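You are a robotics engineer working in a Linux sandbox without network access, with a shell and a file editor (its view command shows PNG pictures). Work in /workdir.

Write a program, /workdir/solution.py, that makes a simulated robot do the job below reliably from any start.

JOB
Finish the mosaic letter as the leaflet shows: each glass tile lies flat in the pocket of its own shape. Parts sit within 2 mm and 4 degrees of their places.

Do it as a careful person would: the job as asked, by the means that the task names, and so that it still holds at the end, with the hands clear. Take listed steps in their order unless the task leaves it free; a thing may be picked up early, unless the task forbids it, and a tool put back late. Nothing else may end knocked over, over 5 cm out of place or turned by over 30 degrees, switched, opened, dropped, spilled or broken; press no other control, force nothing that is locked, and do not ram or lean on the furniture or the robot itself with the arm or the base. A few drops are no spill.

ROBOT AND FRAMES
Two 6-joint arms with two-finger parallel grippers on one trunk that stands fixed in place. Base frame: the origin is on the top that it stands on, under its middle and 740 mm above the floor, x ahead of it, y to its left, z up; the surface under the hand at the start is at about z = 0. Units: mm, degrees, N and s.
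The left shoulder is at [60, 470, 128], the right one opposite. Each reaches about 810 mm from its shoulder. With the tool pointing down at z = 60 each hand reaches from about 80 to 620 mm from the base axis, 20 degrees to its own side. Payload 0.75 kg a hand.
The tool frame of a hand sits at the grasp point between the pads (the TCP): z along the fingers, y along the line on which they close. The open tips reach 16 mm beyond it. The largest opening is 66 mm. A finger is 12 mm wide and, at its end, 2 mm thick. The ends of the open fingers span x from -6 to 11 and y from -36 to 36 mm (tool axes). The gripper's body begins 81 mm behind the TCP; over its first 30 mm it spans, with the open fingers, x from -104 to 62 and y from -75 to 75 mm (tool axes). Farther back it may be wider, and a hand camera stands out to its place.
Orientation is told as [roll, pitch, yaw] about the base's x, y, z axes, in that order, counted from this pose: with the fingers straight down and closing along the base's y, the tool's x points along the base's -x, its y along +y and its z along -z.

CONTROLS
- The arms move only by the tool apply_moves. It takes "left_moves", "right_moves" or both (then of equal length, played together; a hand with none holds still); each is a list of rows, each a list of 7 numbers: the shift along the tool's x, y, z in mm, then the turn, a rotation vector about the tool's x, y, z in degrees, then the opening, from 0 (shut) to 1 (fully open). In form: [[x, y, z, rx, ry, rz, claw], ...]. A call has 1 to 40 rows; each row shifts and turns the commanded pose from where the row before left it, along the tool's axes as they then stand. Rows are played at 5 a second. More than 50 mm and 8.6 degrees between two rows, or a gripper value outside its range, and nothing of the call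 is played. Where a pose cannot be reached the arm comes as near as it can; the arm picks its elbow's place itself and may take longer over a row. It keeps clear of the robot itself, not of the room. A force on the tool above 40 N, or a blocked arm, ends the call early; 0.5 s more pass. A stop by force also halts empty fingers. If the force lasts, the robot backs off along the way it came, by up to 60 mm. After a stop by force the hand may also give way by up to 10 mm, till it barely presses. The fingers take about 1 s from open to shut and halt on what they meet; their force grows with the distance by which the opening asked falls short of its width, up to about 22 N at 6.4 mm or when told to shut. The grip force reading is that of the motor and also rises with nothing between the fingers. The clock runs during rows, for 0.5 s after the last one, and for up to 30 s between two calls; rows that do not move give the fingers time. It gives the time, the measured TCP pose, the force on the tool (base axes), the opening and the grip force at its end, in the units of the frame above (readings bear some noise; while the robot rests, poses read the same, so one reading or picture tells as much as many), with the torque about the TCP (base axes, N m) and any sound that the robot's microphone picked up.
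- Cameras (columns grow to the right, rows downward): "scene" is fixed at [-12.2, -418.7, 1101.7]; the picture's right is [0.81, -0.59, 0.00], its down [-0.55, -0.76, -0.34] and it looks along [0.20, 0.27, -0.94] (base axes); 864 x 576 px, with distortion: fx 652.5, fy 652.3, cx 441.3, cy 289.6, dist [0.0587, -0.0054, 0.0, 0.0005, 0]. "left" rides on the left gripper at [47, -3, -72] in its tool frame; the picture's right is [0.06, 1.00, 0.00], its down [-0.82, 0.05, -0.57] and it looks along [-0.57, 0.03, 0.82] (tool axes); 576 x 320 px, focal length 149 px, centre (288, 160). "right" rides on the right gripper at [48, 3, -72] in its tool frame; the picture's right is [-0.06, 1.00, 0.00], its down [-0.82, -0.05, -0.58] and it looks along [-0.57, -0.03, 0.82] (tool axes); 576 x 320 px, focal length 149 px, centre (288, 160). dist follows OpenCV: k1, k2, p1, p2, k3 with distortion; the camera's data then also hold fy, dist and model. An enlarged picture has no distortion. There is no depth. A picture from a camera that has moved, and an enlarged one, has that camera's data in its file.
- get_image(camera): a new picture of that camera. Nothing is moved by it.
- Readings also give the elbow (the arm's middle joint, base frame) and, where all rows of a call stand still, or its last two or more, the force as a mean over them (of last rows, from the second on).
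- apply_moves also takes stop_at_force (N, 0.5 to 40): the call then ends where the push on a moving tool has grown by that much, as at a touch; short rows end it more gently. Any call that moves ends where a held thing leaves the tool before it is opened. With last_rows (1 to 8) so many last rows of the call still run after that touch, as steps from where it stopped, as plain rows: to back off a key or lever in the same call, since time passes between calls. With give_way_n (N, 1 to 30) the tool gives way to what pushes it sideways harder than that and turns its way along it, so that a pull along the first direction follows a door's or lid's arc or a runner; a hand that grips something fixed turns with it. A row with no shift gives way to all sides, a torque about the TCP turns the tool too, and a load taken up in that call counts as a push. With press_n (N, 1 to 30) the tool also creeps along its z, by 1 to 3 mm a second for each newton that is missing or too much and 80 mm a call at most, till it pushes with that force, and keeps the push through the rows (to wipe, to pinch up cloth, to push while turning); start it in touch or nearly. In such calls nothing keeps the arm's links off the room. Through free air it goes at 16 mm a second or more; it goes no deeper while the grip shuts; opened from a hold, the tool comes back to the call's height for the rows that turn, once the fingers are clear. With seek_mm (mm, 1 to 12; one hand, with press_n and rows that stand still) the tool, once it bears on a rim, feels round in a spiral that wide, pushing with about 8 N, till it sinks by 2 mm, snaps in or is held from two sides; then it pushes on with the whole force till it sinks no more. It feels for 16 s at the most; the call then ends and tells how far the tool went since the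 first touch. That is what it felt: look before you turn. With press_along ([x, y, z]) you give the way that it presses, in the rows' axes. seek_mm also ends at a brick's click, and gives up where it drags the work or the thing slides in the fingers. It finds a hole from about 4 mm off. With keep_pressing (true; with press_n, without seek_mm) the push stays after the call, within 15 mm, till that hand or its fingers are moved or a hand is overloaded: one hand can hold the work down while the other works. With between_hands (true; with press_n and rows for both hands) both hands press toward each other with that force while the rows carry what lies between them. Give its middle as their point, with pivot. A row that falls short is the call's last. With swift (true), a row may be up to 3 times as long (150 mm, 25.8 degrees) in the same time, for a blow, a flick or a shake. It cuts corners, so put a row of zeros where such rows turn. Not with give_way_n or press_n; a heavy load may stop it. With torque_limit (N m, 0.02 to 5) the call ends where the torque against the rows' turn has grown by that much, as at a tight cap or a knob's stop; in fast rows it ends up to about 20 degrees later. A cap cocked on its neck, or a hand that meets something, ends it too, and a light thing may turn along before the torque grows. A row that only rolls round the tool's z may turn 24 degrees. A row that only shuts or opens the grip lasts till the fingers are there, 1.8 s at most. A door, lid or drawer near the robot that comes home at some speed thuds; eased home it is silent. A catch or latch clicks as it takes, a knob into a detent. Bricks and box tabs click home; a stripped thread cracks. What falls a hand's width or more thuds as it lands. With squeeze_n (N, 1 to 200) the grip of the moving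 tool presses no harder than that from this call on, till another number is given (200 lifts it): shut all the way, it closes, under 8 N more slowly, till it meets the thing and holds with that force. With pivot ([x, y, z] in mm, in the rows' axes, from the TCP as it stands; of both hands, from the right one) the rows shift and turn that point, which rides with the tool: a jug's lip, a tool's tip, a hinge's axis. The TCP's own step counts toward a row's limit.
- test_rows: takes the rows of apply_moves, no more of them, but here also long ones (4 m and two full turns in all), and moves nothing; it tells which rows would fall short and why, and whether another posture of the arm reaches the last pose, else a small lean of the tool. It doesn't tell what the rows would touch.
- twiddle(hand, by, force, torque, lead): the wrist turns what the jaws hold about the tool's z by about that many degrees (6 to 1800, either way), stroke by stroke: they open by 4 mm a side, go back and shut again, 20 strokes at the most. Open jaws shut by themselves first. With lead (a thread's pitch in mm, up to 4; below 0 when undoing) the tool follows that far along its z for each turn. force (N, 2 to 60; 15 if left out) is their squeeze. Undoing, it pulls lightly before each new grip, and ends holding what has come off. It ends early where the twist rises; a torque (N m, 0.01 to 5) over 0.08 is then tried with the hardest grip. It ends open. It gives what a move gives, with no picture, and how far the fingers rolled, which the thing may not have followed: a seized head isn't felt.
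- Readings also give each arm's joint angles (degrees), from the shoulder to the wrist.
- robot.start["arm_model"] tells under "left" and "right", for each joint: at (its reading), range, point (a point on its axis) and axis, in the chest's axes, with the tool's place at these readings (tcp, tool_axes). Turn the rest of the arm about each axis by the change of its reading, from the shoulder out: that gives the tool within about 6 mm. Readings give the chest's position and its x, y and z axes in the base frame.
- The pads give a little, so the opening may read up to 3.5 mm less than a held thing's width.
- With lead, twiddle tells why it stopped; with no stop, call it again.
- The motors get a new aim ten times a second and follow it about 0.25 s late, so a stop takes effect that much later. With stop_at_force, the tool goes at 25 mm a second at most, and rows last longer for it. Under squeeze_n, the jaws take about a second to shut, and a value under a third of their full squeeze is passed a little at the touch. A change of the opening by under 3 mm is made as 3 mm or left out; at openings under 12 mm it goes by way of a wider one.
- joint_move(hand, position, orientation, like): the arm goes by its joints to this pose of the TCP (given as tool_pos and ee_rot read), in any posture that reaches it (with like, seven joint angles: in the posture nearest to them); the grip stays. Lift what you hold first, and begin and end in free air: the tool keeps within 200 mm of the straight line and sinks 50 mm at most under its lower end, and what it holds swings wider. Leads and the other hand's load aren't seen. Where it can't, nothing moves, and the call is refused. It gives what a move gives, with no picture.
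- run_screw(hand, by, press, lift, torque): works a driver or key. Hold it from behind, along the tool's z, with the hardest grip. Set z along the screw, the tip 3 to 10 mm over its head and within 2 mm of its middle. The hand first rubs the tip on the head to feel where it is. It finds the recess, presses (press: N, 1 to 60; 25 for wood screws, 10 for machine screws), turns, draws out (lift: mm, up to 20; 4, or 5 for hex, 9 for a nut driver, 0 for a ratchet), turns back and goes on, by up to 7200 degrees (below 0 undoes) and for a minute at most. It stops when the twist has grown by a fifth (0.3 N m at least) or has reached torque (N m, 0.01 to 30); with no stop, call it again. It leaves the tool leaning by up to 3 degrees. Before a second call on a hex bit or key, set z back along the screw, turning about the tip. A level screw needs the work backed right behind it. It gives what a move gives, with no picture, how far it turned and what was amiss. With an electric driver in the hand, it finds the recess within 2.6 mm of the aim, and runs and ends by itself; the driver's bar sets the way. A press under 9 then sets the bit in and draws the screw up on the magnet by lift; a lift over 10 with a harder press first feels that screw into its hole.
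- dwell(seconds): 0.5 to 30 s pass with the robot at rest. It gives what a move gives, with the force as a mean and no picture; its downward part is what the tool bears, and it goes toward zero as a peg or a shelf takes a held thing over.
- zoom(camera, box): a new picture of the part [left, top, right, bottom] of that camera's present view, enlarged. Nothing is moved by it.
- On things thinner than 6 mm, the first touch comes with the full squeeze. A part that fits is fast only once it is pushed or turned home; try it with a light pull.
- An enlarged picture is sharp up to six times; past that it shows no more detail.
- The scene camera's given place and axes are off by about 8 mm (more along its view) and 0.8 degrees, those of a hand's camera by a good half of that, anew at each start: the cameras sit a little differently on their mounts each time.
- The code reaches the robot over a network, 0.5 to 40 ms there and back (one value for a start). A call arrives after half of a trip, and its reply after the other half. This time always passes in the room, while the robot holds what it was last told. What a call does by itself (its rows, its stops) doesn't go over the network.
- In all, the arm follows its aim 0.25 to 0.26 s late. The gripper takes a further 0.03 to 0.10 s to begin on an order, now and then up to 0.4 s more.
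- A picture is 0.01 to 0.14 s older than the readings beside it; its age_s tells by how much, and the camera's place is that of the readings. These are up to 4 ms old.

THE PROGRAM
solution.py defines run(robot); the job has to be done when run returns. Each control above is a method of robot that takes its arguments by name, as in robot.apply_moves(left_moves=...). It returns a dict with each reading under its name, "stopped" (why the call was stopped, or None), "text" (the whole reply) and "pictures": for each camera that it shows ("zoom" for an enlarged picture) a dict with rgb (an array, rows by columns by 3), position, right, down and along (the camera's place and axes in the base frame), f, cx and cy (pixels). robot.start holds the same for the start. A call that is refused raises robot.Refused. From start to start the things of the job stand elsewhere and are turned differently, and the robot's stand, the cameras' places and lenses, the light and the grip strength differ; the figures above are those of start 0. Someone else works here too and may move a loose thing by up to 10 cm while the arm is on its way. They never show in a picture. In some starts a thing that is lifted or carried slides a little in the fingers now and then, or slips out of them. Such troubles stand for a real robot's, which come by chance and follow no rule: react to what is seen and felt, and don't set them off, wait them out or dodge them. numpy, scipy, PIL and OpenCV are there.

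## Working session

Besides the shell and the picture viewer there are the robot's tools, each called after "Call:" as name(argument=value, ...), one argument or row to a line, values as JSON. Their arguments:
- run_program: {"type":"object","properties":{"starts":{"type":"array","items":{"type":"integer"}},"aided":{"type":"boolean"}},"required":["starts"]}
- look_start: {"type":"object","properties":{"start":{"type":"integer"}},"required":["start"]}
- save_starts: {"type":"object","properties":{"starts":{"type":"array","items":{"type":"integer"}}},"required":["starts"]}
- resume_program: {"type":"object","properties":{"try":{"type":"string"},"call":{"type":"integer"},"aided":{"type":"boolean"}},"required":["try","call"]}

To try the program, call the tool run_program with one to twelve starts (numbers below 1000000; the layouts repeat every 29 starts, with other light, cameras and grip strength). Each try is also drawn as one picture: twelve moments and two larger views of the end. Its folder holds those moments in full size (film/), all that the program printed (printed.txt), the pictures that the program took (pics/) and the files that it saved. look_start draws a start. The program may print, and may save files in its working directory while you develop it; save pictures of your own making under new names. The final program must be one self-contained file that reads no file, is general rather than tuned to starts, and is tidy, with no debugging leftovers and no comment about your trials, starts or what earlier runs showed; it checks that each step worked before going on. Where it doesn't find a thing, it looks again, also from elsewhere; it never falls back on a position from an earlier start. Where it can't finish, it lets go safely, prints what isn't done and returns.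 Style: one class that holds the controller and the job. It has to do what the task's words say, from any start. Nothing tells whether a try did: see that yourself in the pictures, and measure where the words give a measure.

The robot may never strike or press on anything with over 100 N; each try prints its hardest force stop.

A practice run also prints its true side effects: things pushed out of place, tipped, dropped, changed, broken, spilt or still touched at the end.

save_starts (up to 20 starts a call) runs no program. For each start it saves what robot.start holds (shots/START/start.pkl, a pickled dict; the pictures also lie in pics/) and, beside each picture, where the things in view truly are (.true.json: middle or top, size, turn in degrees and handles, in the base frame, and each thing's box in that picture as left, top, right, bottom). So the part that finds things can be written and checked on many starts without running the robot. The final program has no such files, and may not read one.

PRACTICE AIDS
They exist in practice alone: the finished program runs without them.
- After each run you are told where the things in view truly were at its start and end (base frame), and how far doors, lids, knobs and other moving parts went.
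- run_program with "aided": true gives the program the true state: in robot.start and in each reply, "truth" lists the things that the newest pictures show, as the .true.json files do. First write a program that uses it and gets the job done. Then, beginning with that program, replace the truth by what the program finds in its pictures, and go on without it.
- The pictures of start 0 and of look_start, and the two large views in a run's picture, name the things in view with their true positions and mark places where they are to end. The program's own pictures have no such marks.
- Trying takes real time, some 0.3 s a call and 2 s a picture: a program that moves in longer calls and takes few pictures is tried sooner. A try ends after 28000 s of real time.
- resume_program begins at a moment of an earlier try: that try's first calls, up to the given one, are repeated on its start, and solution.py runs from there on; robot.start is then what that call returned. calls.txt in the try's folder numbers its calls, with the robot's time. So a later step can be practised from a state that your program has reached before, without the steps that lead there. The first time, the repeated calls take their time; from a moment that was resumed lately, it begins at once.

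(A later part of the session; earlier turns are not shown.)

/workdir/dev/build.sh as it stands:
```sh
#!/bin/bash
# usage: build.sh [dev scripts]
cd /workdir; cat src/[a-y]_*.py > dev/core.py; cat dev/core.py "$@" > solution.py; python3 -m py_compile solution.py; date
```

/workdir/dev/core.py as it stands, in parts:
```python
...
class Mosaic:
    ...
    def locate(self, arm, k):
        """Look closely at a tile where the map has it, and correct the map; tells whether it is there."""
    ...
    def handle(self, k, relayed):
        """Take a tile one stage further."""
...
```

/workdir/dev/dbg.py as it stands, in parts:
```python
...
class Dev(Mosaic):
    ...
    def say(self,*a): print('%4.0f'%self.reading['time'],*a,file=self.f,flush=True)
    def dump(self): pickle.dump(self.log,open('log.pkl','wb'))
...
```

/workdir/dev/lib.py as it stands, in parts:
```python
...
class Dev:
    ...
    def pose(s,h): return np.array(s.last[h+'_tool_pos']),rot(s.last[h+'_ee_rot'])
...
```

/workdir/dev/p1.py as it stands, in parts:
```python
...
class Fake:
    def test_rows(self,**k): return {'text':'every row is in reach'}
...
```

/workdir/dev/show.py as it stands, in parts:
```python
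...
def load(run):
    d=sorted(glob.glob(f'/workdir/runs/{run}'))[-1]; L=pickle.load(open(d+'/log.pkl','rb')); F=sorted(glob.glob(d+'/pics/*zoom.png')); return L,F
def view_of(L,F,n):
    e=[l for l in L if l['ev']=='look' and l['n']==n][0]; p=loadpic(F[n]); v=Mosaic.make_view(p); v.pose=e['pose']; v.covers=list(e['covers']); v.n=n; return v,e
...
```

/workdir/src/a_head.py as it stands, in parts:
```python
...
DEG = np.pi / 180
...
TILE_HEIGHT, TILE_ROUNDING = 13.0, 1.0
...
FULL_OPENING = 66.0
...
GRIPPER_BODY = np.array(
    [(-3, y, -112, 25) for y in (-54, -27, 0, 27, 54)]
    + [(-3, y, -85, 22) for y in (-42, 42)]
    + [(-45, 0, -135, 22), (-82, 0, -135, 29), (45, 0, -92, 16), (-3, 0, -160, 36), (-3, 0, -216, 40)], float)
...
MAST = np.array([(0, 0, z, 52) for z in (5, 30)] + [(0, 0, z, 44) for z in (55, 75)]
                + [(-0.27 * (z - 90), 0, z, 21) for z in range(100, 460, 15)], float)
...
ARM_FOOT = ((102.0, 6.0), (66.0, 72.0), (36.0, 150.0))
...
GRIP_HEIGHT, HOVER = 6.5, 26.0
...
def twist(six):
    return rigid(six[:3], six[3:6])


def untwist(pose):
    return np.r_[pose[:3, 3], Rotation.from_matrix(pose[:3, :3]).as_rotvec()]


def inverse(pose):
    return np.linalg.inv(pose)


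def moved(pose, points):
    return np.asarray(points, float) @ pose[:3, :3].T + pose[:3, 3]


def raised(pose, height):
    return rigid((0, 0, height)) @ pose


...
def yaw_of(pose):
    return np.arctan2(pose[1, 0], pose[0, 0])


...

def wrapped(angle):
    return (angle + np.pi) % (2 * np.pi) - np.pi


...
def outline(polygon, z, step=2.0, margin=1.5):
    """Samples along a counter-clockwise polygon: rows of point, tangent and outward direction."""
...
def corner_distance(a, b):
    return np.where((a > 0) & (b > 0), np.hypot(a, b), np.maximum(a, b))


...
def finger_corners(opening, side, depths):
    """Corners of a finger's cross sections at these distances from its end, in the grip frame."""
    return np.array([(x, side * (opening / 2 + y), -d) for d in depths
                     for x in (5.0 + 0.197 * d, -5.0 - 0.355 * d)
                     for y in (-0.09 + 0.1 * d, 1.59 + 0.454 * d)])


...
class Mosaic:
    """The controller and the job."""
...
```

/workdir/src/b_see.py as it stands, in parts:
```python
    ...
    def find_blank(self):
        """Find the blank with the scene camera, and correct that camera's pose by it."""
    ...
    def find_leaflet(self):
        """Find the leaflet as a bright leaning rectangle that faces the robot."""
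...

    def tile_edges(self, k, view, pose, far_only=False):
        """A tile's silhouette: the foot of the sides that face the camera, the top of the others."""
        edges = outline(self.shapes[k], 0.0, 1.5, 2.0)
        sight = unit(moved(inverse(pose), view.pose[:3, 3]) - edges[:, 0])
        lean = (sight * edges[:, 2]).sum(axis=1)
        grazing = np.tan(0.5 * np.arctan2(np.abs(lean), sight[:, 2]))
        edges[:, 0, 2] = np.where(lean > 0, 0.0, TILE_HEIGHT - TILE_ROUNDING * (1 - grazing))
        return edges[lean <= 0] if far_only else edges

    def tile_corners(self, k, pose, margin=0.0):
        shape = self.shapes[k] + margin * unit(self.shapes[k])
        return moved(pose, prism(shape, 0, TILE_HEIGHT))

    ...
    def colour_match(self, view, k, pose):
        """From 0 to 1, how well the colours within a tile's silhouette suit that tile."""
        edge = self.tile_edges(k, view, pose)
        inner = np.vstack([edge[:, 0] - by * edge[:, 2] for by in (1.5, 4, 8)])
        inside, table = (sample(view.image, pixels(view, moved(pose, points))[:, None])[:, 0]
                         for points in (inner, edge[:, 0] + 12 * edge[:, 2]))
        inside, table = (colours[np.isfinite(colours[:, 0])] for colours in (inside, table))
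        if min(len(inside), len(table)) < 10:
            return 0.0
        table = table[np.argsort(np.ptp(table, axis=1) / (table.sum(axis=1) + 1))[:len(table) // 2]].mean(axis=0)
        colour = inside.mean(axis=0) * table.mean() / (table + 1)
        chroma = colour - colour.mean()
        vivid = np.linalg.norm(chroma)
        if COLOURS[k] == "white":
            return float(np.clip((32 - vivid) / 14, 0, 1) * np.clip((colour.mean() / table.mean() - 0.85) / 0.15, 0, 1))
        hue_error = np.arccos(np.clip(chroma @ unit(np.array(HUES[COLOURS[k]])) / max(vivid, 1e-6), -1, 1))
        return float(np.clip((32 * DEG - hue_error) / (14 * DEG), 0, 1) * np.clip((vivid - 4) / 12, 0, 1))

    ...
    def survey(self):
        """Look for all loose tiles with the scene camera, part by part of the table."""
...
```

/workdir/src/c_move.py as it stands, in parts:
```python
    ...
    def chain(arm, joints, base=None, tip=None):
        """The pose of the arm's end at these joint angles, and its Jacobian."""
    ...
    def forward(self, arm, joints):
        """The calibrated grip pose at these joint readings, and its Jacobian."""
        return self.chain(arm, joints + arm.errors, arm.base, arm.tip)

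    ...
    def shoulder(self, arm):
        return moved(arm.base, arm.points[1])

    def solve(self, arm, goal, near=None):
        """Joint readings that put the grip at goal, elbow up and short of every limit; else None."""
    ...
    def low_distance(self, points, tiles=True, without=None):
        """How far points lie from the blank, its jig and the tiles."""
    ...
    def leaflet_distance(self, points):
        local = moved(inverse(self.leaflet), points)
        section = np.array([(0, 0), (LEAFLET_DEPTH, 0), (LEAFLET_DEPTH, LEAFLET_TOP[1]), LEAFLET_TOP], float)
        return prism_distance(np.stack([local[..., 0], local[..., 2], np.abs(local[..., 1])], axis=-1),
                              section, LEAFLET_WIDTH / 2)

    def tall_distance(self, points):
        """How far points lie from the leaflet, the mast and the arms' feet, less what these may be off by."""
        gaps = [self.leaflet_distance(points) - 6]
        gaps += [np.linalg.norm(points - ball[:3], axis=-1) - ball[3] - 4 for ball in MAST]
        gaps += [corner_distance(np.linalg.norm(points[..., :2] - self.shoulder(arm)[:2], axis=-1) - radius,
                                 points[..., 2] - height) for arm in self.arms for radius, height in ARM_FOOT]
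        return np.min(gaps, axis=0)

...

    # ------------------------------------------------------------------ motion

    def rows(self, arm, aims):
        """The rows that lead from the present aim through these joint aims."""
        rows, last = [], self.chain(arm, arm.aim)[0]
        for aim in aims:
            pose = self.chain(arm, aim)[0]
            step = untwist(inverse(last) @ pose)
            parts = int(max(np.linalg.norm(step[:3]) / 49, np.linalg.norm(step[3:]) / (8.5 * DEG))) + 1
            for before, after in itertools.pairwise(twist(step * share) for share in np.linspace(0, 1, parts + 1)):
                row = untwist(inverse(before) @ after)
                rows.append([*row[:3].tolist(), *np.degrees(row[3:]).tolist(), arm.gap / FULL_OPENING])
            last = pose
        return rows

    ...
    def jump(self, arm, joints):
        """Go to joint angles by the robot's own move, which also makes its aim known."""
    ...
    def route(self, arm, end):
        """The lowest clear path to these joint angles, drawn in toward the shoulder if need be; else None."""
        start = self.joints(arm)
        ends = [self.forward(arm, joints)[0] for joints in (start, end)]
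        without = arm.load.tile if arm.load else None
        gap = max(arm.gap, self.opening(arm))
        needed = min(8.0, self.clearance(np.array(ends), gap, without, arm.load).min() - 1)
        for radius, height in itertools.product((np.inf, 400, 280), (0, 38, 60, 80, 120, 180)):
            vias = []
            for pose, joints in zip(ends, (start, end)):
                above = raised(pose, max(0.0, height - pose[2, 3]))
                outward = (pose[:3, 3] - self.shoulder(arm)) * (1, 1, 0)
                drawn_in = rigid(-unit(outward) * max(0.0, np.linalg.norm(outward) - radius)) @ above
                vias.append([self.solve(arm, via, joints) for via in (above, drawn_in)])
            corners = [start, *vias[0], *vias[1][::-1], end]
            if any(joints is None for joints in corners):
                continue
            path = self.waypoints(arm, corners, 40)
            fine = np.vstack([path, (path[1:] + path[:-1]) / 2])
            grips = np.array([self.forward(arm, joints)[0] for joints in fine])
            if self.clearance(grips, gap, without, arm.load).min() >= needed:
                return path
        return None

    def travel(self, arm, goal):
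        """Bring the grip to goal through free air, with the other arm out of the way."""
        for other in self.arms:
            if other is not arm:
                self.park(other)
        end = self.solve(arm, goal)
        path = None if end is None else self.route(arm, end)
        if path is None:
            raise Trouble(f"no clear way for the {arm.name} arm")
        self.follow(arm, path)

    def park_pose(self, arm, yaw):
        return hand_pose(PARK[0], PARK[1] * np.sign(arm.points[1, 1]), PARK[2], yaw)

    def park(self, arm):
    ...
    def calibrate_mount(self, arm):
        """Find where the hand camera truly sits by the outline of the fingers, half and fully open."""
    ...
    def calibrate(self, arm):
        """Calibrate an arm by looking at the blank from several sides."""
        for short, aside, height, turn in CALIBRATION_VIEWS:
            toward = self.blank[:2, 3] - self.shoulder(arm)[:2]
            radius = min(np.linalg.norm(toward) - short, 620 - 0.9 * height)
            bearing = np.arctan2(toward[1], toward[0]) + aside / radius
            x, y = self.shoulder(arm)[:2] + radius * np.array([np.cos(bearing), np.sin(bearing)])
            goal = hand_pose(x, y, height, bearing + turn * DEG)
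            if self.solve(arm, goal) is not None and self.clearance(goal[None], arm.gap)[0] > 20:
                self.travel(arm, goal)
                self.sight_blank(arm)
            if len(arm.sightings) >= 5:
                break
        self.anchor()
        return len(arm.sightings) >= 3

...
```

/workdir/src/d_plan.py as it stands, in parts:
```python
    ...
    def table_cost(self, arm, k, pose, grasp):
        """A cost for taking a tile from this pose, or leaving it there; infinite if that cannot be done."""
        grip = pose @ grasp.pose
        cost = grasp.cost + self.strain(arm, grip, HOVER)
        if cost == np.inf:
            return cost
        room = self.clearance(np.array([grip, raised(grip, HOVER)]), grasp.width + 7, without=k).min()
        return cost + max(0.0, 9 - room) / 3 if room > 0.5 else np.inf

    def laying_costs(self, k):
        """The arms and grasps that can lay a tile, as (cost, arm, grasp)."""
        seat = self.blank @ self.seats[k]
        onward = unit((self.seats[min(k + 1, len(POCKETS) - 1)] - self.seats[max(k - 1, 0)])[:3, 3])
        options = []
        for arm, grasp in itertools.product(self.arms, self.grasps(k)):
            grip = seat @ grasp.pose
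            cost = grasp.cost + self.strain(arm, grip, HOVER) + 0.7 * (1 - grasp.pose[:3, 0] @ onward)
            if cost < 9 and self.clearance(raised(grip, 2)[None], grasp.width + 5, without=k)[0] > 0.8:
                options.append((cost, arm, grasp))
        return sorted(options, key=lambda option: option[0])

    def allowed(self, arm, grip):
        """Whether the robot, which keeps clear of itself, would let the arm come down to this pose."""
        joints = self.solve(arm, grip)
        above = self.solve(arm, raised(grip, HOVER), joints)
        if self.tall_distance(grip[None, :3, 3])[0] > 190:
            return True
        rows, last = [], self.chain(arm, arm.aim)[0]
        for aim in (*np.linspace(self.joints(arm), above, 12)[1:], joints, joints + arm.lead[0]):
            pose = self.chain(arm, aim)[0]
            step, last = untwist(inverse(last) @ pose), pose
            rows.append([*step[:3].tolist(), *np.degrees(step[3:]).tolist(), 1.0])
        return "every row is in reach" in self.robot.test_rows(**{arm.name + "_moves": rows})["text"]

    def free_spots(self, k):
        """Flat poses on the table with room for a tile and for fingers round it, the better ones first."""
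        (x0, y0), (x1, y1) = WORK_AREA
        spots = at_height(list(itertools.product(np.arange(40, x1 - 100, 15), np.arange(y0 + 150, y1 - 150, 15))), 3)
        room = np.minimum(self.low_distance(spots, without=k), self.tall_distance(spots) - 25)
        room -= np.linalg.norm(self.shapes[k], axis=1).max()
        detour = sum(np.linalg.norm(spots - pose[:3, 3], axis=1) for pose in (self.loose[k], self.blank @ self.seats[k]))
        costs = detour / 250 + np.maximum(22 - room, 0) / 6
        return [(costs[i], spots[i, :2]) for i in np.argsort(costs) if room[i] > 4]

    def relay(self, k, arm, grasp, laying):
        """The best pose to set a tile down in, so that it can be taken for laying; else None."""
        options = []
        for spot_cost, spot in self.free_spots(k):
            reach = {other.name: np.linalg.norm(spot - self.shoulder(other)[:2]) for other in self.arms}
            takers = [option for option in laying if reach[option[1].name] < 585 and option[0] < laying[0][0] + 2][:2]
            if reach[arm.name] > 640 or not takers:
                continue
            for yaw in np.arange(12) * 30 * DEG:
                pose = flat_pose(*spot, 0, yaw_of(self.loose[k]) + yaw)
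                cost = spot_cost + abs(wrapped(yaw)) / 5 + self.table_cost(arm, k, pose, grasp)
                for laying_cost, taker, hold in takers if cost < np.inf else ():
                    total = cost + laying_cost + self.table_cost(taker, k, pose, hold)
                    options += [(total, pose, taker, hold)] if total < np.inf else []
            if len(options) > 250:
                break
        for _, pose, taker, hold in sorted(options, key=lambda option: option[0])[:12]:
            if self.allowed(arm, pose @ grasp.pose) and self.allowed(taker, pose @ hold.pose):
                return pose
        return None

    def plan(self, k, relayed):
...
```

View /workdir/dev/view/s.png

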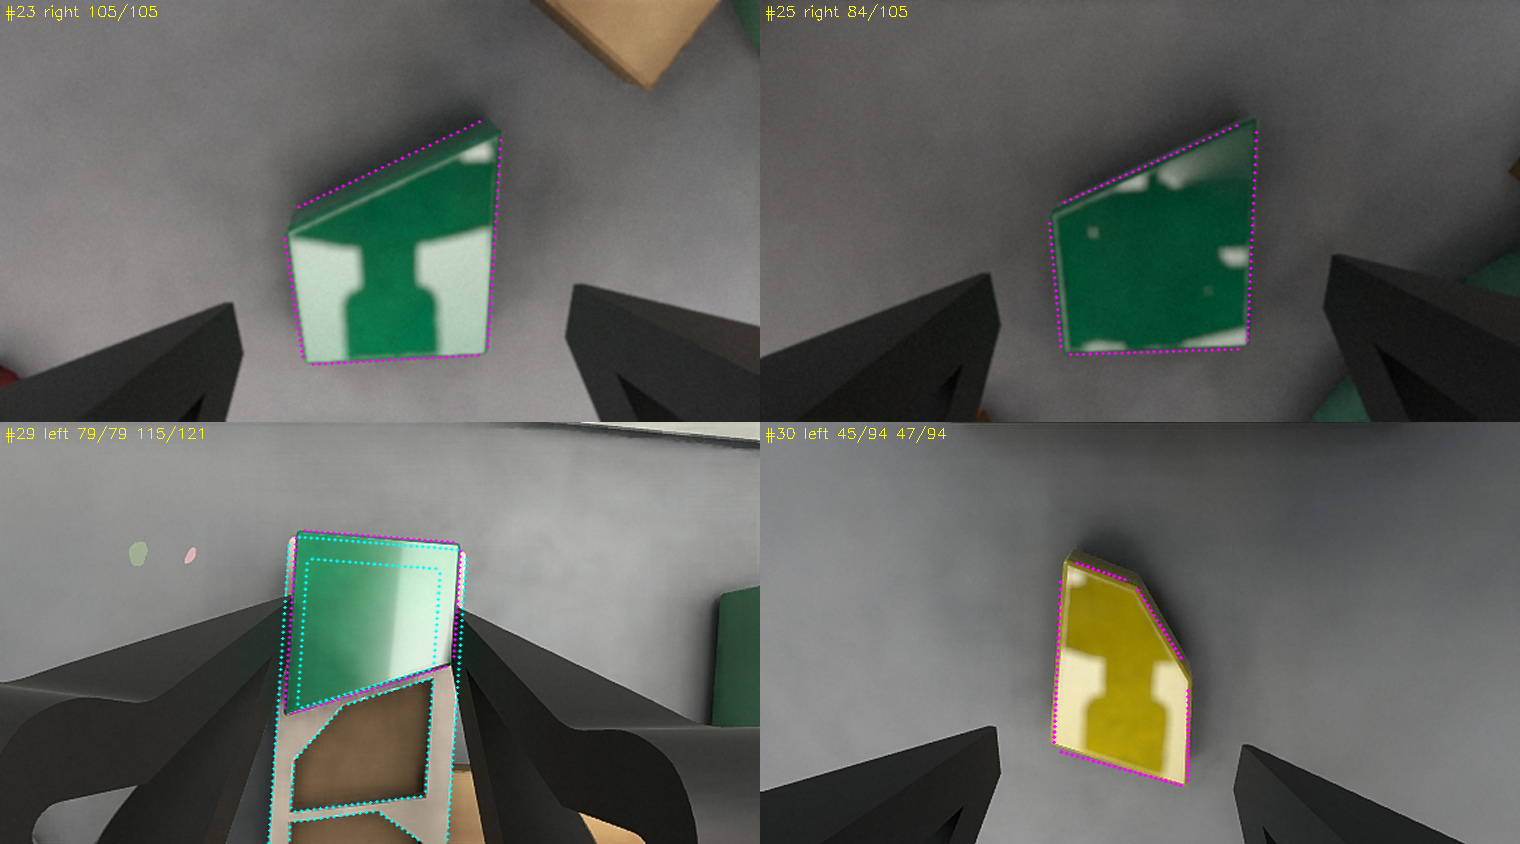

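```bash
cd /workdir && python3 - <<'E'
p='src/b_see.py'; s=open(p).read()
old=s[s.index("    def tile_edges"):s.index("    def tile_corners")]
new='''    def tile_edges(self, k, view, pose, foot=True):
        """A tile's edges in a picture: its rounded top all round, and the foot of the sides that face the camera."""
        edges = outline(self.shapes[k], 0.0, 1.5, 2.0)
        sight = moved(inverse(pose), view.pose[:3, 3]) - edges[:, 0]
        slant = np.arctan2((sight * edges[:, 2]).sum(axis=1), sight[:, 2])
        shown = np.sin(slant) * TILE_HEIGHT * view.f / np.linalg.norm(sight, axis=1) > 3.5
        top, bend = edges.copy(), np.where(slant > 0, 30 * DEG, -slant)
        top[:, 0] -= TILE_ROUNDING * (1 - np.cos(bend))[:, None] * edges[:, 2]
        top[:, 0, 2] = TILE_HEIGHT - TILE_ROUNDING * (1 - np.sin(bend))
        return np.vstack([top, edges[shown & foot]])

'''
s=s.replace(old,new)
s=s.replace("        edge = self.tile_edges(k, view, pose)\n        inner","        edge = self.tile_edges(k, view, pose, foot=False)\n        inner")
open(p,'w').write(s)

p='src/c_move.py'; s=open(p).read()
old=s[s.index("    def tall_distance"):s.index("    # ------------------------------------------------------------------ motion")]
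new='''    def robot_distance(self, points):
        """How far points lie from the mast and the arms' feet."""
        gaps = [np.linalg.norm(points - ball[:3], axis=-1) - ball[3] for ball in MAST]
        gaps += [corner_distance(np.linalg.norm(points[..., :2] - self.shoulder(arm)[:2], axis=-1) - radius,
                                 points[..., 2] - height) for arm in self.arms for radius, height in ARM_FOOT]
        return np.min(gaps, axis=0)

    def clearance(self, grips, gap, without=None, load=None):
        """The least room, over these grip poses, round the gripper and its load with the fingers gap apart.

        Gives the room to the low things, to the leaflet less what its place may be off by, and to the robot.
        """
        balls = [GRIPPER_BODY]
        for side in (1, -1):
            corners = finger_corners(gap, side, (0, 7, 15, 28, 45)).reshape(-1, 2, 2, 3)
            balls.append(np.pad(np.vstack([corners.reshape(-1, 3), *corners.mean(axis=1)]), ((0, 0), (0, 1))))
        if load:
            edge = outline(self.shapes[load.tile], 0.0, 8.0, 0.0)[:, 0]
            balls.append(np.pad(moved(load.pose, edge), ((0, 0), (0, 1))))
        balls = np.vstack(balls)
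        points = np.array([moved(grip, balls[:, :3]) for grip in grips])
        gaps = self.low_distance(points, without=without), self.leaflet_distance(points) - 7, self.robot_distance(points)
        return (np.array(gaps) - balls[:, 3]).min(axis=(1, 2))

'''
s=s.replace(old,new)
s=s.replace("needed = min(8.0, self.clearance(np.array(ends), gap, without, arm.load).min() - 1)","needed = np.minimum((8, 15, 25), self.clearance(ends, gap, without, arm.load) - 2)")
s=s.replace("""            grips = np.array([self.forward(arm, joints)[0] for joints in fine])
            if self.clearance(grips, gap, without, arm.load).min() >= needed:""","""            grips = [self.forward(arm, joints)[0] for joints in fine]
            if (self.clearance(grips, gap, without, arm.load) >= needed).all():""")
s=s.replace("self.clearance(goal[None], arm.gap)[0] > 20","self.clearance([goal], arm.gap).min() > 25")
s=s.replace("""        for other in self.arms:
            if other is not arm:
                self.park(other)
        end""","""        self.park(self.other(arm))
        end""").replace("    def park_pose(","    def other(self, arm):\n        return self.arms[arm is self.arms[0]]\n\n    def park_pose(")
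open(p,'w').write(s)

p='src/d_plan.py'; s=open(p).read()
s=s.replace("self.clearance(np.array([grip, raised(grip, HOVER)]), grasp.width + 7, without=k).min()","self.clearance([grip, raised(grip, HOVER)], grasp.width + 7, without=k).min()")
s=s.replace("self.clearance(raised(grip, 2)[None], grasp.width + 5, without=k)[0] > 0.8","self.clearance([raised(grip, 2)], grasp.width + 5, without=k).min() > 0.8")
s=s.replace("""        room = np.minimum(self.low_distance(spots, without=k), self.tall_distance(spots) - 25)
""","""        room = np.min([self.low_distance(spots, without=k), self.leaflet_distance(spots) - 30,
                       self.robot_distance(spots) - 35], axis=0)
""")
old=s[s.index("    def allowed("):s.index("    def free_spots")]
new='''    def allowed(self, arm, grip):
        """Whether the robot, which keeps clear of itself, would let the arm come down to this pose."""
        joints = self.solve(arm, grip)
        believed = self.chain(arm, joints, tip=arm.tip)[0]
        if self.clearance([believed], FULL_OPENING)[2] > 30 and joints[2] < 140 * DEG:
            return True
        self.park(self.other(arm))
        path = self.route(arm, self.solve(arm, raised(grip, HOVER), joints))
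        if path is None:
            return False
        aims = [arm.aim, *path[::-1 - len(path) // 35][::-1], joints + arm.lead[0], joints + arm.lead[1]]
        rows = [row(self.chain(arm, a)[0], self.chain(arm, b)[0], 1.0) for a, b in itertools.pairwise(aims)]
        return "every row is in reach" in self.robot.test_rows(**{arm.name + "_moves": rows})["text"]

'''
s=s.replace(old,new)
s=s.replace("""        for _, pose, taker, hold in sorted(options, key=lambda option: option[0])[:12]:
            if self.allowed(arm, pose @ grasp.pose) and self.allowed(taker, pose @ hold.pose):
                return pose
        return None
""","""        for _, pose in sorted(options, key=lambda option: option[0])[:12]:
            if self.allowed(arm, pose @ grasp.pose):
                return pose
        return None
""").replace("options += [(total, pose, taker, hold)] if","options += [(total, pose)] if")
s=s.replace("""        room = self.clearance([grip, raised(grip, HOVER)], grasp.width + 7, without=k).min()
        return cost + max(0.0, 9 - room) / 3 if room > 0.5 else np.inf
""","""        room = self.clearance([grip, raised(grip, HOVER)], grasp.width + 7, without=k)
        return cost + (np.maximum((9, 12, 25) - room, 0) / (3, 4, 10)).sum() if room.min() > 0.5 else np.inf
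""")
open(p,'w').write(s)

p='src/c_move.py'; s=open(p).read()
s=s.replace("""            for before, after in itertools.pairwise(twist(step * share) for share in np.linspace(0, 1, parts + 1)):
                row = untwist(inverse(before) @ after)
                rows.append([*row[:3].tolist(), *np.degrees(row[3:]).tolist(), arm.gap / FULL_OPENING])
""","""            rows += [row(twist(step * i / parts), twist(step * (i + 1) / parts), arm.gap / FULL_OPENING)
                     for i in range(parts)]
""")
open(p,'w').write(s)
p='src/a_head.py'; s=open(p).read()
s=s.replace('''def wrapped(angle):''','''def row(before, after, claw):
    """The row of apply_moves that leads from one tool pose to another."""
    step = untwist(inverse(before) @ after)
    return [*step[:3].tolist(), *np.degrees(step[3:]).tolist(), claw]


def wrapped(angle):''')
open(p,'w').write(s)
E
cat > dev/s3.py <<'E'
def run(robot):
    m=Dev(robot)
    try:
        for arm in m.arms:
            m.jump(arm,m.solve(arm,m.park_pose(arm,0))); arm.parked=True
        m.find_blank(); m.find_leaflet()
        for arm in m.arms:
            m.say('CAL',m.calibrate_mount(arm),m.calibrate(arm))
        for arm in m.arms: m.park(arm)
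        m.survey()
        for k in range(12):
            if k not in m.loose: continue
            try:
                for it in range(3):
                    m.handle(k,it>0)
                    if k in m.laid: break
            except Trouble as e:
                m.say('TROUBLE',e); print(e)
                if 'not where' not in str(e): break
    except Exception: traceback.print_exc()
    m.dump(); print(m.laid)
E
bash dev/build.sh dev/dbg.py dev/s3.py; cd dev; cat > t2.py <<'E'
from show import *
class Fake: start=pickle.load(open('../shots/1/start.pkl','rb'))
m=Mosaic(Fake()); L,F=load('013_start12')
for n,k in((23,0),(25,0),(27,0),(30,1)):
    v,e=view_of(L,F,n); m.look=lambda *a:v; m.loose=dict(e['loose']); ft=Mosaic.fit_tile
    def fit_tile(*a,**kw):
        r=ft(m,*a,**kw); print(n,r.matches,r.in_view,r.pose[:3,3].round(2),round(yaw_of(r.pose)/DEG,1)); return r
    m.fit_tile=fit_tile; m.locate(None,k)
E
python3 t2.py
```

```text
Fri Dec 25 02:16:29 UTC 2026
23 113 133 [ 257.86 -182.37    0.43] -54.1
25 104 105 [144.46  -0.59  -0.36] -55.0
27 105 105 [ 71.04 118.32  -0.23] -54.6
30 119 119 [1.6326e+02 3.5766e+02 1.1000e-01] 25.5
```

Call:
run_program(
  starts=[1,3,10,12],
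  aided=true,
)

```text
start 1: the program ran to its end; ended at 319 s after 246 calls; force stops 0; side effects: mo tile9 is still touched; picture: runs/015_start1/film.png
truly, at the start (base frame, mm): glass tile middle [90.0, 119.0, 7.0], turned -152.0 degrees; glass tile middle [354.0, 352.0, 7.0], turned 55.0 degrees; glass tile middle [118.0, -300.0, 7.0], turned -93.0 degrees; glass tile middle [432.0, 430.0, 7.0], turned 102.0 degrees; glass tile middle [316.0, -268.0, 7.0], turned -134.0 degrees; glass tile middle [225.0, 217.0, 7.0], turned -159.0 degrees; glass tile middle [315.0, -426.0, 7.0], turned -15.0 degrees; glass tile middle [-2.0, -103.0, 7.0], turned -4.0 degrees; glass tile middle [313.0, 180.0, 7.0], turned -176.0 degrees; glass tile middle [323.0, 278.0, 7.0], turned -130.0 degrees; glass tile middle [153.0, 353.0, 7.0], turned 40.0 degrees; leaflet middle [499.0, 2.0, 133.0], turned -97.0 degrees; mosaic letter blank middle [252.0, -10.0, 16.0], turned -90.0 degrees
truly, at the end (base frame, mm): glass tile middle [90.0, 119.0, 7.0], turned -152.0 degrees; glass tile middle [296.0, 74.0, 33.0], turned -90.0 degrees; glass tile middle [258.0, 73.0, 33.0], turned -90.0 degrees; glass tile middle [219.0, 69.0, 33.0], turned -90.0 degrees; glass tile middle [190.0, 44.0, 33.0], turned -90.0 degrees; glass tile middle [174.0, 17.0, 33.0], turned -90.0 degrees; glass tile middle [173.0, -17.0, 33.0], turned -90.0 degrees; glass tile middle [183.0, -61.0, 33.0], turned -90.0 degrees; glass tile middle [313.0, 180.0, 7.0], turned -176.0 degrees; glass tile middle [323.0, 278.0, 7.0], turned -130.0 degrees; glass tile middle [153.0, 353.0, 7.0], turned 40.0 degrees; glass tile middle [181.0, -382.0, 7.0], turned 55.0 degrees; mosaic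 letter blank middle [252.0, -10.0, 16.0], turned -90.0 degrees; leaflet middle [499.0, 2.0, 133.0], turned -97.0 degrees; masking tape middle [550.0, -580.0, 13.0], turned -40.0 degrees; glue bottle middle [550.0, 560.0, 88.0], turned -80.0 degrees
tile 9 does not sit in the fingers as it should
{1, 2, 3, 4, 5, 6, 7}

start 3: the program ran to its end; ended at 110 s after 73 calls; force stops 0; side effects: none; picture: runs/015_start3/film.png
truly, at the start (base frame, mm): glass tile middle [197.0, -273.0, 7.0], turned 74.0 degrees; glass tile middle [484.0, 455.0, 7.0], turned -141.0 degrees; glass tile middle [212.0, -67.0, 7.0], turned -36.0 degrees; glass tile middle [240.0, 307.0, 7.0], turned -162.0 degrees; glass tile middle [314.0, -214.0, 7.0], turned -155.0 degrees; glass tile middle [361.0, 393.0, 7.0], turned -141.0 degrees; glass tile middle [357.0, -68.0, 7.0], turned -79.0 degrees; glass tile middle [370.0, -321.0, 7.0], turned 91.0 degrees; glass tile middle [316.0, 487.0, 7.0], turned 96.0 degrees; glass tile middle [121.0, 152.0, 7.0], turned -5.0 degrees; glass tile middle [218.0, 435.0, 7.0], turned -84.0 degrees; glass tile middle [129.0, 20.0, 7.0], turned 86.0 degrees; mosaic letter blank middle [302.0, 90.0, 16.0], turned -90.0 degrees; leaflet middle [562.0, 156.0, 133.0], turned -93.0 degrees
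truly, at the end (base frame, mm): glass tile middle [197.0, -273.0, 7.0], turned 74.0 degrees; glass tile middle [346.0, 174.0, 33.0], turned -90.0 degrees; glass tile middle [212.0, -67.0, 7.0], turned -36.0 degrees; glass tile middle [254.0, 244.0, 7.0], turned -127.0 degrees; glass tile middle [314.0, -214.0, 7.0], turned -155.0 degrees; glass tile middle [361.0, 393.0, 7.0], turned -141.0 degrees; glass tile middle [357.0, -68.0, 7.0], turned -79.0 degrees; glass tile middle [370.0, -321.0, 7.0], turned 91.0 degrees; glass tile middle [316.0, 487.0, 7.0], turned 96.0 degrees; glass tile middle [121.0, 152.0, 7.0], turned -5.0 degrees; glass tile middle [218.0, 435.0, 7.0], turned -84.0 degrees; glass tile middle [129.0, 20.0, 7.0], turned 86.0 degrees; mosaic letter blank middle [302.0, 90.0, 16.0], turned -90.0 degrees; leaflet middle [562.0, 156.0, 133.0], turned -93.0 degrees; masking tape middle [600.0, -480.0, 13.0], turned -40.0 degrees
the left arm stopped: stopped in row 7 (left hand): the held thing left the tool; the commanded pose is now the measured one
{1}

start 10: the program ran to its end; ended at 239 s after 177 calls; force stops 0; side effects: none; picture: runs/015_start10/film.png
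truly, at the start (base frame, mm): glass tile middle [158.0, -175.0, 7.0], turned 67.0 degrees; glass tile middle [287.0, 351.0, 7.0], turned 133.0 degrees; glass tile middle [396.0, -117.0, 7.0], turned -22.0 degrees; glass tile middle [389.0, 523.0, 7.0], turned -128.0 degrees; glass tile middle [362.0, -256.0, 7.0], turned 162.0 degrees; glass tile middle [136.0, 90.0, 7.0], turned -48.0 degrees; glass tile middle [155.0, -317.0, 7.0], turned 57.0 degrees; glass tile middle [466.0, -218.0, 7.0], turned -14.0 degrees; glass tile middle [61.0, 305.0, 7.0], turned 22.0 degrees; glass tile middle [202.0, 278.0, 7.0], turned -16.0 degrees; glass tile middle [517.0, 432.0, 7.0], turned 97.0 degrees; glass tile middle [276.0, -184.0, 7.0], turned 104.0 degrees; mosaic letter blank middle [302.0, 90.0, 16.0], turned -90.0 degrees; leaflet middle [577.0, 80.0, 133.0], turned -88.0 degrees
truly, at the end (base frame, mm): glass tile middle [98.0, -143.0, 7.0], turned 66.0 degrees; glass tile middle [345.0, 175.0, 33.0], turned -90.0 degrees; glass tile middle [396.0, -117.0, 7.0], turned -22.0 degrees; glass tile middle [268.0, 169.0, 33.0], turned -90.0 degrees; glass tile middle [362.0, -256.0, 7.0], turned 162.0 degrees; glass tile middle [224.0, 118.0, 33.0], turned -90.0 degrees; glass tile middle [155.0, -317.0, 7.0], turned 57.0 degrees; glass tile middle [466.0, -218.0, 7.0], turned -14.0 degrees; glass tile middle [271.0, 14.0, 33.0], turned -90.0 degrees; glass tile middle [202.0, 278.0, 7.0], turned -16.0 degrees; glass tile middle [355.0, 6.0, 33.0], turned -90.0 degrees; glass tile middle [276.0, -184.0, 7.0], turned 104.0 degrees; mosaic letter blank middle [302.0, 90.0, 16.0], turned -90.0 degrees; leaflet middle [577.0, 80.0, 133.0], turned -88.0 degrees;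 masking tape middle [600.0, -480.0, 13.0], turned -40.0 degrees
tile 1 is not where it was
{1, 3, 5, 8, 10}

start 12: the program ran to its end; ended at 504 s after 387 calls; force stops 0; side effects: none; picture: runs/015_start12/film.png
truly, at the start (base frame, mm): glass tile middle [249.0, -183.0, 7.0], turned -145.0 degrees; glass tile middle [160.0, 359.0, 7.0], turned -65.0 degrees; glass tile middle [99.0, -198.0, 7.0], turned -6.0 degrees; glass tile middle [291.0, 208.0, 7.0], turned 101.0 degrees; glass tile middle [300.0, -336.0, 7.0], turned 116.0 degrees; glass tile middle [130.0, 84.0, 7.0], turned 147.0 degrees; glass tile middle [186.0, -272.0, 7.0], turned -82.0 degrees; glass tile middle [459.0, -341.0, 7.0], turned -168.0 degrees; glass tile middle [371.0, 381.0, 7.0], turned 90.0 degrees; glass tile middle [288.0, 288.0, 7.0], turned 98.0 degrees; glass tile middle [151.0, 183.0, 7.0], turned -167.0 degrees; glass tile middle [130.0, -84.0, 7.0], turned -37.0 degrees; mosaic letter blank middle [302.0, -10.0, 16.0], turned -90.0 degrees; leaflet middle [567.0, 29.0, 133.0], turned -90.0 degrees
truly, at the end (base frame, mm): glass tile middle [380.0, 73.0, 33.0], turned -90.0 degrees; glass tile middle [346.0, 74.0, 33.0], turned -90.0 degrees; glass tile middle [308.0, 74.0, 33.0], turned -90.0 degrees; glass tile middle [268.0, 68.0, 33.0], turned -91.0 degrees; glass tile middle [240.0, 44.0, 33.0], turned -90.0 degrees; glass tile middle [224.0, 18.0, 33.0], turned -90.0 degrees; glass tile middle [223.0, -16.0, 33.0], turned -90.0 degrees; glass tile middle [232.0, -61.0, 33.0], turned -90.0 degrees; glass tile middle [270.0, -85.0, 33.0], turned -91.0 degrees; glass tile middle [317.0, -94.0, 33.0], turned -90.0 degrees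; glass tile middle [355.0, -95.0, 33.0], turned -90.0 degrees; glass tile middle [385.0, -95.0, 33.0], turned -90.0 degrees; mosaic letter blank middle [302.0, -10.0, 16.0], turned -90.0 degrees; leaflet middle [567.0, 29.0, 133.0], turned -90.0 degrees; glue bottle middle [600.0, 560.0, 88.0], turned -80.0 degrees
{0, 1, 2, 3, 4, 5, 6, 7, 8, 9, 10, 11}
```

```bash
cd /workdir; sed -n '/PLAN/,$p' runs/015_start12/log.txt | grep -v "steer.*True" | cut -c1-110 | head -120
```

```text
  61 PLAN 0 green [259 -183] right lean 0 cost 0.0 -> [145 0] (1s; real 109)
  69    fit #23 green 119/133 z 0.3 d [0.3 0.0 -1.3 0.0 -0.0 -0.1]
  73    fit #24 green 78/105 z 0.3 d [-0.0 -0.3 -0.1 0.0 -0.0 -0.0]
  73    load True [-0.2 -0.2 -1.6 -0.1 0.2 0.4] open 39.6/40.6
  82    LOWER [-0.2 0.1 0.5 -0.4 -0.1 -0.0] F [-1.5, -6.9, 8.0]
  84 PLAN 0 green [145 0] left lean 0 cost 0.0  (0s; real 135)
  93    fit #25 green 133/133 z -0.3 d [1.0 -0.2 -2.5 0.0 -0.0 0.0]
  97    fit #26 green 75/103 z -0.5 d [0.4 0.1 -0.2 0.0 0.0 0.0]
  97    load True [-0.6 -0.0 -2.0 -0.1 -0.1 0.1] open 39.6/40.6
 101    fit #27 green 98/103 z 46.9 d [-0.1 -0.0 -0.2 0.0 -0.7 -0.2]
 101    load True [-0.4 -0.0 -1.8 -0.1 -0.8 0.3] open 39.6/40.6
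 101    fit #27 pocket 160/175 z 0.1 d [0.3 0.7 0.1 0.0 0.1 -0.0]
 104    LOWER [-0.2 0.6 0.6 0.2 0.3 0.0] F [-1.4, 0.2, 6.7]
 106 PLAN 1 yellow [163 358] left lean 0 cost 1.5 -> [190 315] (6s; real 168)
 111    fit #28 yellow 119/119 z 0.1 d [0.2 0.1 -1.6 -0.0 0.0 -0.4]
 114    fit #29 yellow 89/90 z 0.3 d [-0.0 -0.1 0.2 -0.1 0.0 -0.1]
 114    load True [0.2 -0.0 -0.2 0.1 0.1 0.1] open 31.4/31.4
 120    LOWER [-1.9 1.7 0.5 1.0 0.9 0.1] F [-5.3, 6.3, 10.9]
 122 PLAN 1 yellow [188 317] left lean 0 cost 0.4  (1s; real 185)
 125    fit #30 yellow 95/121 z -0.6 d [0.9 -0.7 -0.1 -0.0 -0.0 0.4]
 129    fit #31 yellow 77/100 z -0.6 d [0.1 -0.0 -0.0 0.0 0.0 0.1]
 129    load True [-0.5 -0.1 -0.1 0.2 0.0 -0.3] open 39.6/40.7
 133    fit #32 yellow 81/100 z 44.2 d [-0.1 0.0 0.0 0.0 -0.1 0.1]
 133    load True [-0.4 -0.1 -0.1 0.2 -0.0 -0.4] open 39.6/40.7
 133    fit #32 pocket 139/150 z 0.3 d [0.5 0.3 0.3 -0.1 -0.1 0.0]
 143    steer [0.4 -0.1 4.8 -0.4 -0.4 0.0] -> 10 False [0.3 -0.0 -1.0 -0.3 -0.4 0.0]
 145    LOWER [-0.0 0.8 -0.5 0.8 0.5 -0.0] F [-2.6, 5.1, 3.1]
 147 PLAN 2 blue [105 -195] right lean 0 cost 0.0 -> [145 0] (1s; real 220)
 157    fit #33 blue 82/109 z -0.3 d [0.2 -0.3 -2.2 0.0 -0.0 0.3]
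 161    fit #34 blue 56/85 z -0.9 d [0.6 -0.0 -0.7 0.0 -0.0 -0.5]
 161    load True [-0.4 0.3 0.2 -0.1 0.1 0.6] open 39.2/40.3
 167    LOWER [-0.1 -1.0 -0.7 -0.5 0.2 -0.2] F [-2.4, -12.7, 4.6]
 170 PLAN 2 blue [145 -1] left lean 0 cost 0.0  (0s; real 246)
 178    fit #35 blue 82/109 z -0.0 d [0.1 -0.1 -2.0 0.0 -0.0 -0.5]
 184    fit #36 blue 52/86 z -0.7 d [0.6 1.1 -0.7 0.0 -0.0 0.3]
 184    load True [-0.4 0.2 0.7 0.0 0.2 0.0] open 39.2/40.3
 188    fit #37 blue 65/86 z 47.7 d [0.0 -0.1 -0.1 -0.0 0.1 -0.0]
 188    load True [-0.4 0.1 0.8 0.0 0.3 0.0] open 39.2/40.3
 188    fit #37 pocket 111/126 z 0.3 d [0.3 0.5 0.3 -0.1 0.0 0.0]
 199    LOWER [-0.1 0.4 -0.0 0.3 -0.0 0.3] F [1.3, -0.7, 4.7]
 201 PLAN 3 white [292 210] left lean 0 cost 0.2  (0s; real 289)
 206    fit #38 white 125/125 z 0.4 d [-0.8 0.1 -0.2 0.0 -0.0 0.3]
 210    fit #39 white 100/100 z 0.3 d [-0.2 0.2 -0.1 0.0 -0.0 0.1]
 210    load True [0.1 0.1 -1.2 0.2 -0.3 -0.3] open 37.7/38.8
 217    fit #40 white 94/97 z 46.6 d [0.1 -0.0 -0.1 0.2 -0.4 -0.0]
 217    load True [0.1 0.0 -1.1 0.1 -0.7 -0.2] open 37.7/38.8
 217    fit #40 pocket 190/202 z 0.0 d [0.3 0.3 0.0 -0.0 -0.1 0.0]
 223    LOWER [-0.1 0.2 -0.2 0.4 -0.1 -0.2] F [-3.9, 8.0, 6.2]
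 226 PLAN 4 orange [305 -336] right lean 0 cost 0.3  (0s; real 321)
 232    fit #41 orange 99/114 z -0.3 d [0.4 1.0 -2.5 0.0 -0.0 -1.2]
 236    fit #42 orange 82/92 z -0.2 d [0.1 0.2 0.1 0.0 -0.0 -0.2]
 236    load True [-0.3 0.2 -0.5 0.1 0.1 0.5] open 41.4/42.2
 243    fit #43 orange 65/92 z 43.7 d [0.0 0.0 -0.7 0.1 -0.1 0.1]
 243    load True [-0.4 0.2 0.2 0.1 -0.0 0.4] open 41.4/42.2
 243    fit #43 pocket 87/92 z -0.5 d [0.8 0.4 -0.5 0.1 -0.0 0.2]
 253    steer [0.4 -0.6 0.3 0.3 -0.1 -0.0] -> 10 False [-0.3 -0.8 0.8 0.2 0.0 0.1]
 255    LOWER [0.2 0.6 -1.0 -0.5 0.1 -0.0] F [-2.9, -8.2, 4.9]
 257 PLAN 5 green [135 86] left lean 0 cost 0.7  (0s; real 369)
 266    fit #44 green 86/113 z -0.1 d [0.2 1.3 -3.3 0.0 -0.0 0.6]
 271    fit #45 green 63/90 z -0.6 d [-0.2 0.6 -0.5 -0.1 -0.0 0.0]
 271    load True [-1.1 0.0 0.3 0.3 -0.2 0.2] open 38.1/38.7
 277    fit #46 green 63/90 z 46.0 d [-0.1 -0.6 0.6 0.5 -0.2 0.1]
 277    load True [-0.5 -0.1 -0.2 0.3 -0.7 0.0] open 38.1/38.7
 277    fit #46 pocket 91/96 z -0.4 d [-0.4 0.1 -0.4 0.2 0.1 -0.2]
 283    LOWER [-0.2 0.7 -0.4 0.2 0.2 0.0] F [-2.5, 4.7, 7.0]
 289 PLAN 6 red [190 -272] right lean 0 cost 0.5  (4s; real 410)
 294    fit #47 red 89/116 z 0.0 d [-0.3 0.1 -1.6 0.0 0.0 0.5]
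 298    fit #48 red 70/95 z -0.7 d [-0.3 0.9 -0.8 -0.1 -0.0 0.0]
 298    load True [-1.5 0.3 1.0 0.0 0.2 -0.3] open 39.2/40.1
 301    fit #49 red 69/94 z 47.5 d [0.1 -0.2 0.2 -0.0 -0.0 0.1]
 301    load True [-1.3 0.2 0.7 0.0 0.2 -0.4] open 39.2/40.1
 301    fit #49 pocket 130/133 z -0.3 d [-0.3 0.0 -0.3 -0.1 0.2 -0.3]
 313    LOWER [-0.2 0.0 -0.2 -0.7 0.3 0.2] F [-0.2, 2.6, 4.5]
 316 PLAN 7 white [472 -339] right lean 0 cost 0.0  (0s; real 446)
 319    fit #50 white 117/134 z 0.1 d [0.4 -0.2 0.4 0.0 0.0 -0.3]
 322    fit #51 white 101/106 z 0.6 d [-0.4 -0.2 0.4 0.1 0.0 -0.2]
 322    load True [-1.3 0.2 -0.9 0.2 -0.2 0.2] open 36.3/37.3
 327    fit #52 white 100/103 z 47.0 d [0.1 -0.1 0.4 0.1 0.1 0.2]
 327    load True [-1.1 0.2 -1.3 0.2 -0.4 0.0] open 36.3/37.3
 327    fit #52 pocket 172/181 z -0.2 d [-0.0 -0.1 -0.2 0.1 -0.0 -0.4]
 331    LOWER [0.1 -0.0 0.2 -0.0 0.3 0.3] F [-0.8, -1.1, 7.6]
 333 PLAN 8 blue [375 384] left lean 12 cost 1.9  (0s; real 473)
 342    fit #53 blue 115/115 z 0.3 d [-0.8 0.1 -2.6 0.0 -0.0 0.2]
 346    fit #54 blue 86/86 z 0.5 d [0.4 -0.8 0.2 -0.1 0.0 0.5]
 346    load True [0.2 -0.1 -1.6 -0.1 -0.1 -0.7] open 37.7/38.2
 354    fit #55 blue 86/86 z 44.0 d [-0.1 -0.1 0.0 -0.0 -0.1 -0.1]
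 354    load True [0.2 0.1 -1.7 -0.1 -0.0 -0.6] open 37.7/38.2
 354    fit #55 pocket 162/164 z -0.1 d [-0.1 -0.4 -0.1 0.2 0.1 -0.3]
 365    steer [-1.0 -1.2 0.3 -0.3 -0.2 -0.2] -> 10 False [0.1 -0.8 0.7 0.2 -0.5 -0.0]
 367    LOWER [0.1 1.0 3.2 -0.2 0.5 0.0] F [-2.7, 8.7, 3.2]
 368    fit #56 blue 86/86 z 35.1 d [-0.0 -0.0 0.1 -0.0 -0.0 0.1]
 368    load True [0.2 0.1 -1.7 -0.1 0.0 -0.7] open 37.7/38.2
 368    fit #56 pocket 139/142 z 0.2 d [-0.3 -0.8 0.2 0.2 0.1 -0.3]
 378    steer [0.3 -0.2 -0.9 0.1 0.1 -0.1] -> 10 False [-1.0 0.5 -2.6 -0.2 0.4 -0.0]
 380    LOWER [0.7 0.8 0.7 0.8 -0.2 0.0] F [0.1, -0.1, 8.3]
 382 PLAN 9 yellow [294 292] left lean 0 cost 0.0 -> [145 75] (1s; real 541)
 386    fit #57 yellow 123/123 z 0.0 d [-0.6 -0.6 0.0 0.0 -0.0 0.9]
 392    fit #58 yellow 81/97 z -0.0 d [-0.4 -0.9 -0.1 0.0 -0.1 -0.0]
 392    load True [0.4 0.0 0.0 -0.0 0.1 0.0] open 40.0/41.0
 398    LOWER [1.2 1.7 -0.5 0.5 -0.0 0.2] F [0.1, 2.0, 7.9]
 400 PLAN 9 yellow [146 77] right lean 0 cost 0.0  (0s; real 565)
 409    fit #59 yellow 112/120 z -0.3 d [-0.4 -0.1 -2.1 -0.0 0.0 -0.1]
 414    fit #60 yellow 83/95 z -0.3 d [-0.3 -0.5 -0.0 0.0 -0.1 0.0]
 414    load True [0.2 -0.0 0.7 0.0 0.1 -0.1] open 40.0/41.0
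 422    fit #61 yellow 74/94 z 47.7 d [0.2 -0.1 -0.1 0.0 0.5 -0.0]
 422    load True [0.4 0.0 0.8 0.0 -0.4 -0.0] open 40.0/41.0
 422    fit #61 pocket 184/190 z -0.0 d [-0.2 -0.0 -0.0 -0.1 0.2 -0.5]
 433    LOWER [-0.3 -0.1 -0.8 -0.3 0.3 0.1] F [-1.4, -1.9, 4.5]
 436 PLAN 10 red [159 186] left lean 0 cost 0.2 -> [145 75] (1s; real 616)
 444    fit #62 red 119/120 z -0.0 d [0.3 -0.3 -2.4 -0.0 -0.0 0.3]
 447    fit #63 red 82/97 z 0.1 d [0.1 -0.8 0.1 0.0 -0.1 0.4]
 447    load True [0.0 0.2 -1.0 0.1 0.1 -0.4] open 39.6/40.5
 453    LOWER [0.7 -0.0 -0.0 -0.0 -0.1 0.3] F [-0.2, 3.5, 5.9]
 455 PLAN 10 red [146 75] right lean 0 cost 0.2  (0s; real 635)
 464    fit #64 red 91/119 z 0.1 d [0.4 0.0 0.7 0.0 0.0 -0.9]
 469    fit #65 red 70/98 z 0.0 d [0.2 0.1 -0.1 0.0 -0.0 -0.2]
 469    load True [0.7 0.0 0.4 -0.1 -0.0 -0.0] open 39.6/40.5
 474    fit #66 red 65/98 z 42.8 d [-0.8 0.2 -1.8 0.0 -0.1 0.1]
 474    load True [-0.0 -0.1 2.2 -0.1 0.1 -0.1] open 39.6/40.5
 474    fit #66 pocket 182/198 z 0.4 d [-0.6 -0.1 0.4 0.1 0.2 -0.3]
```

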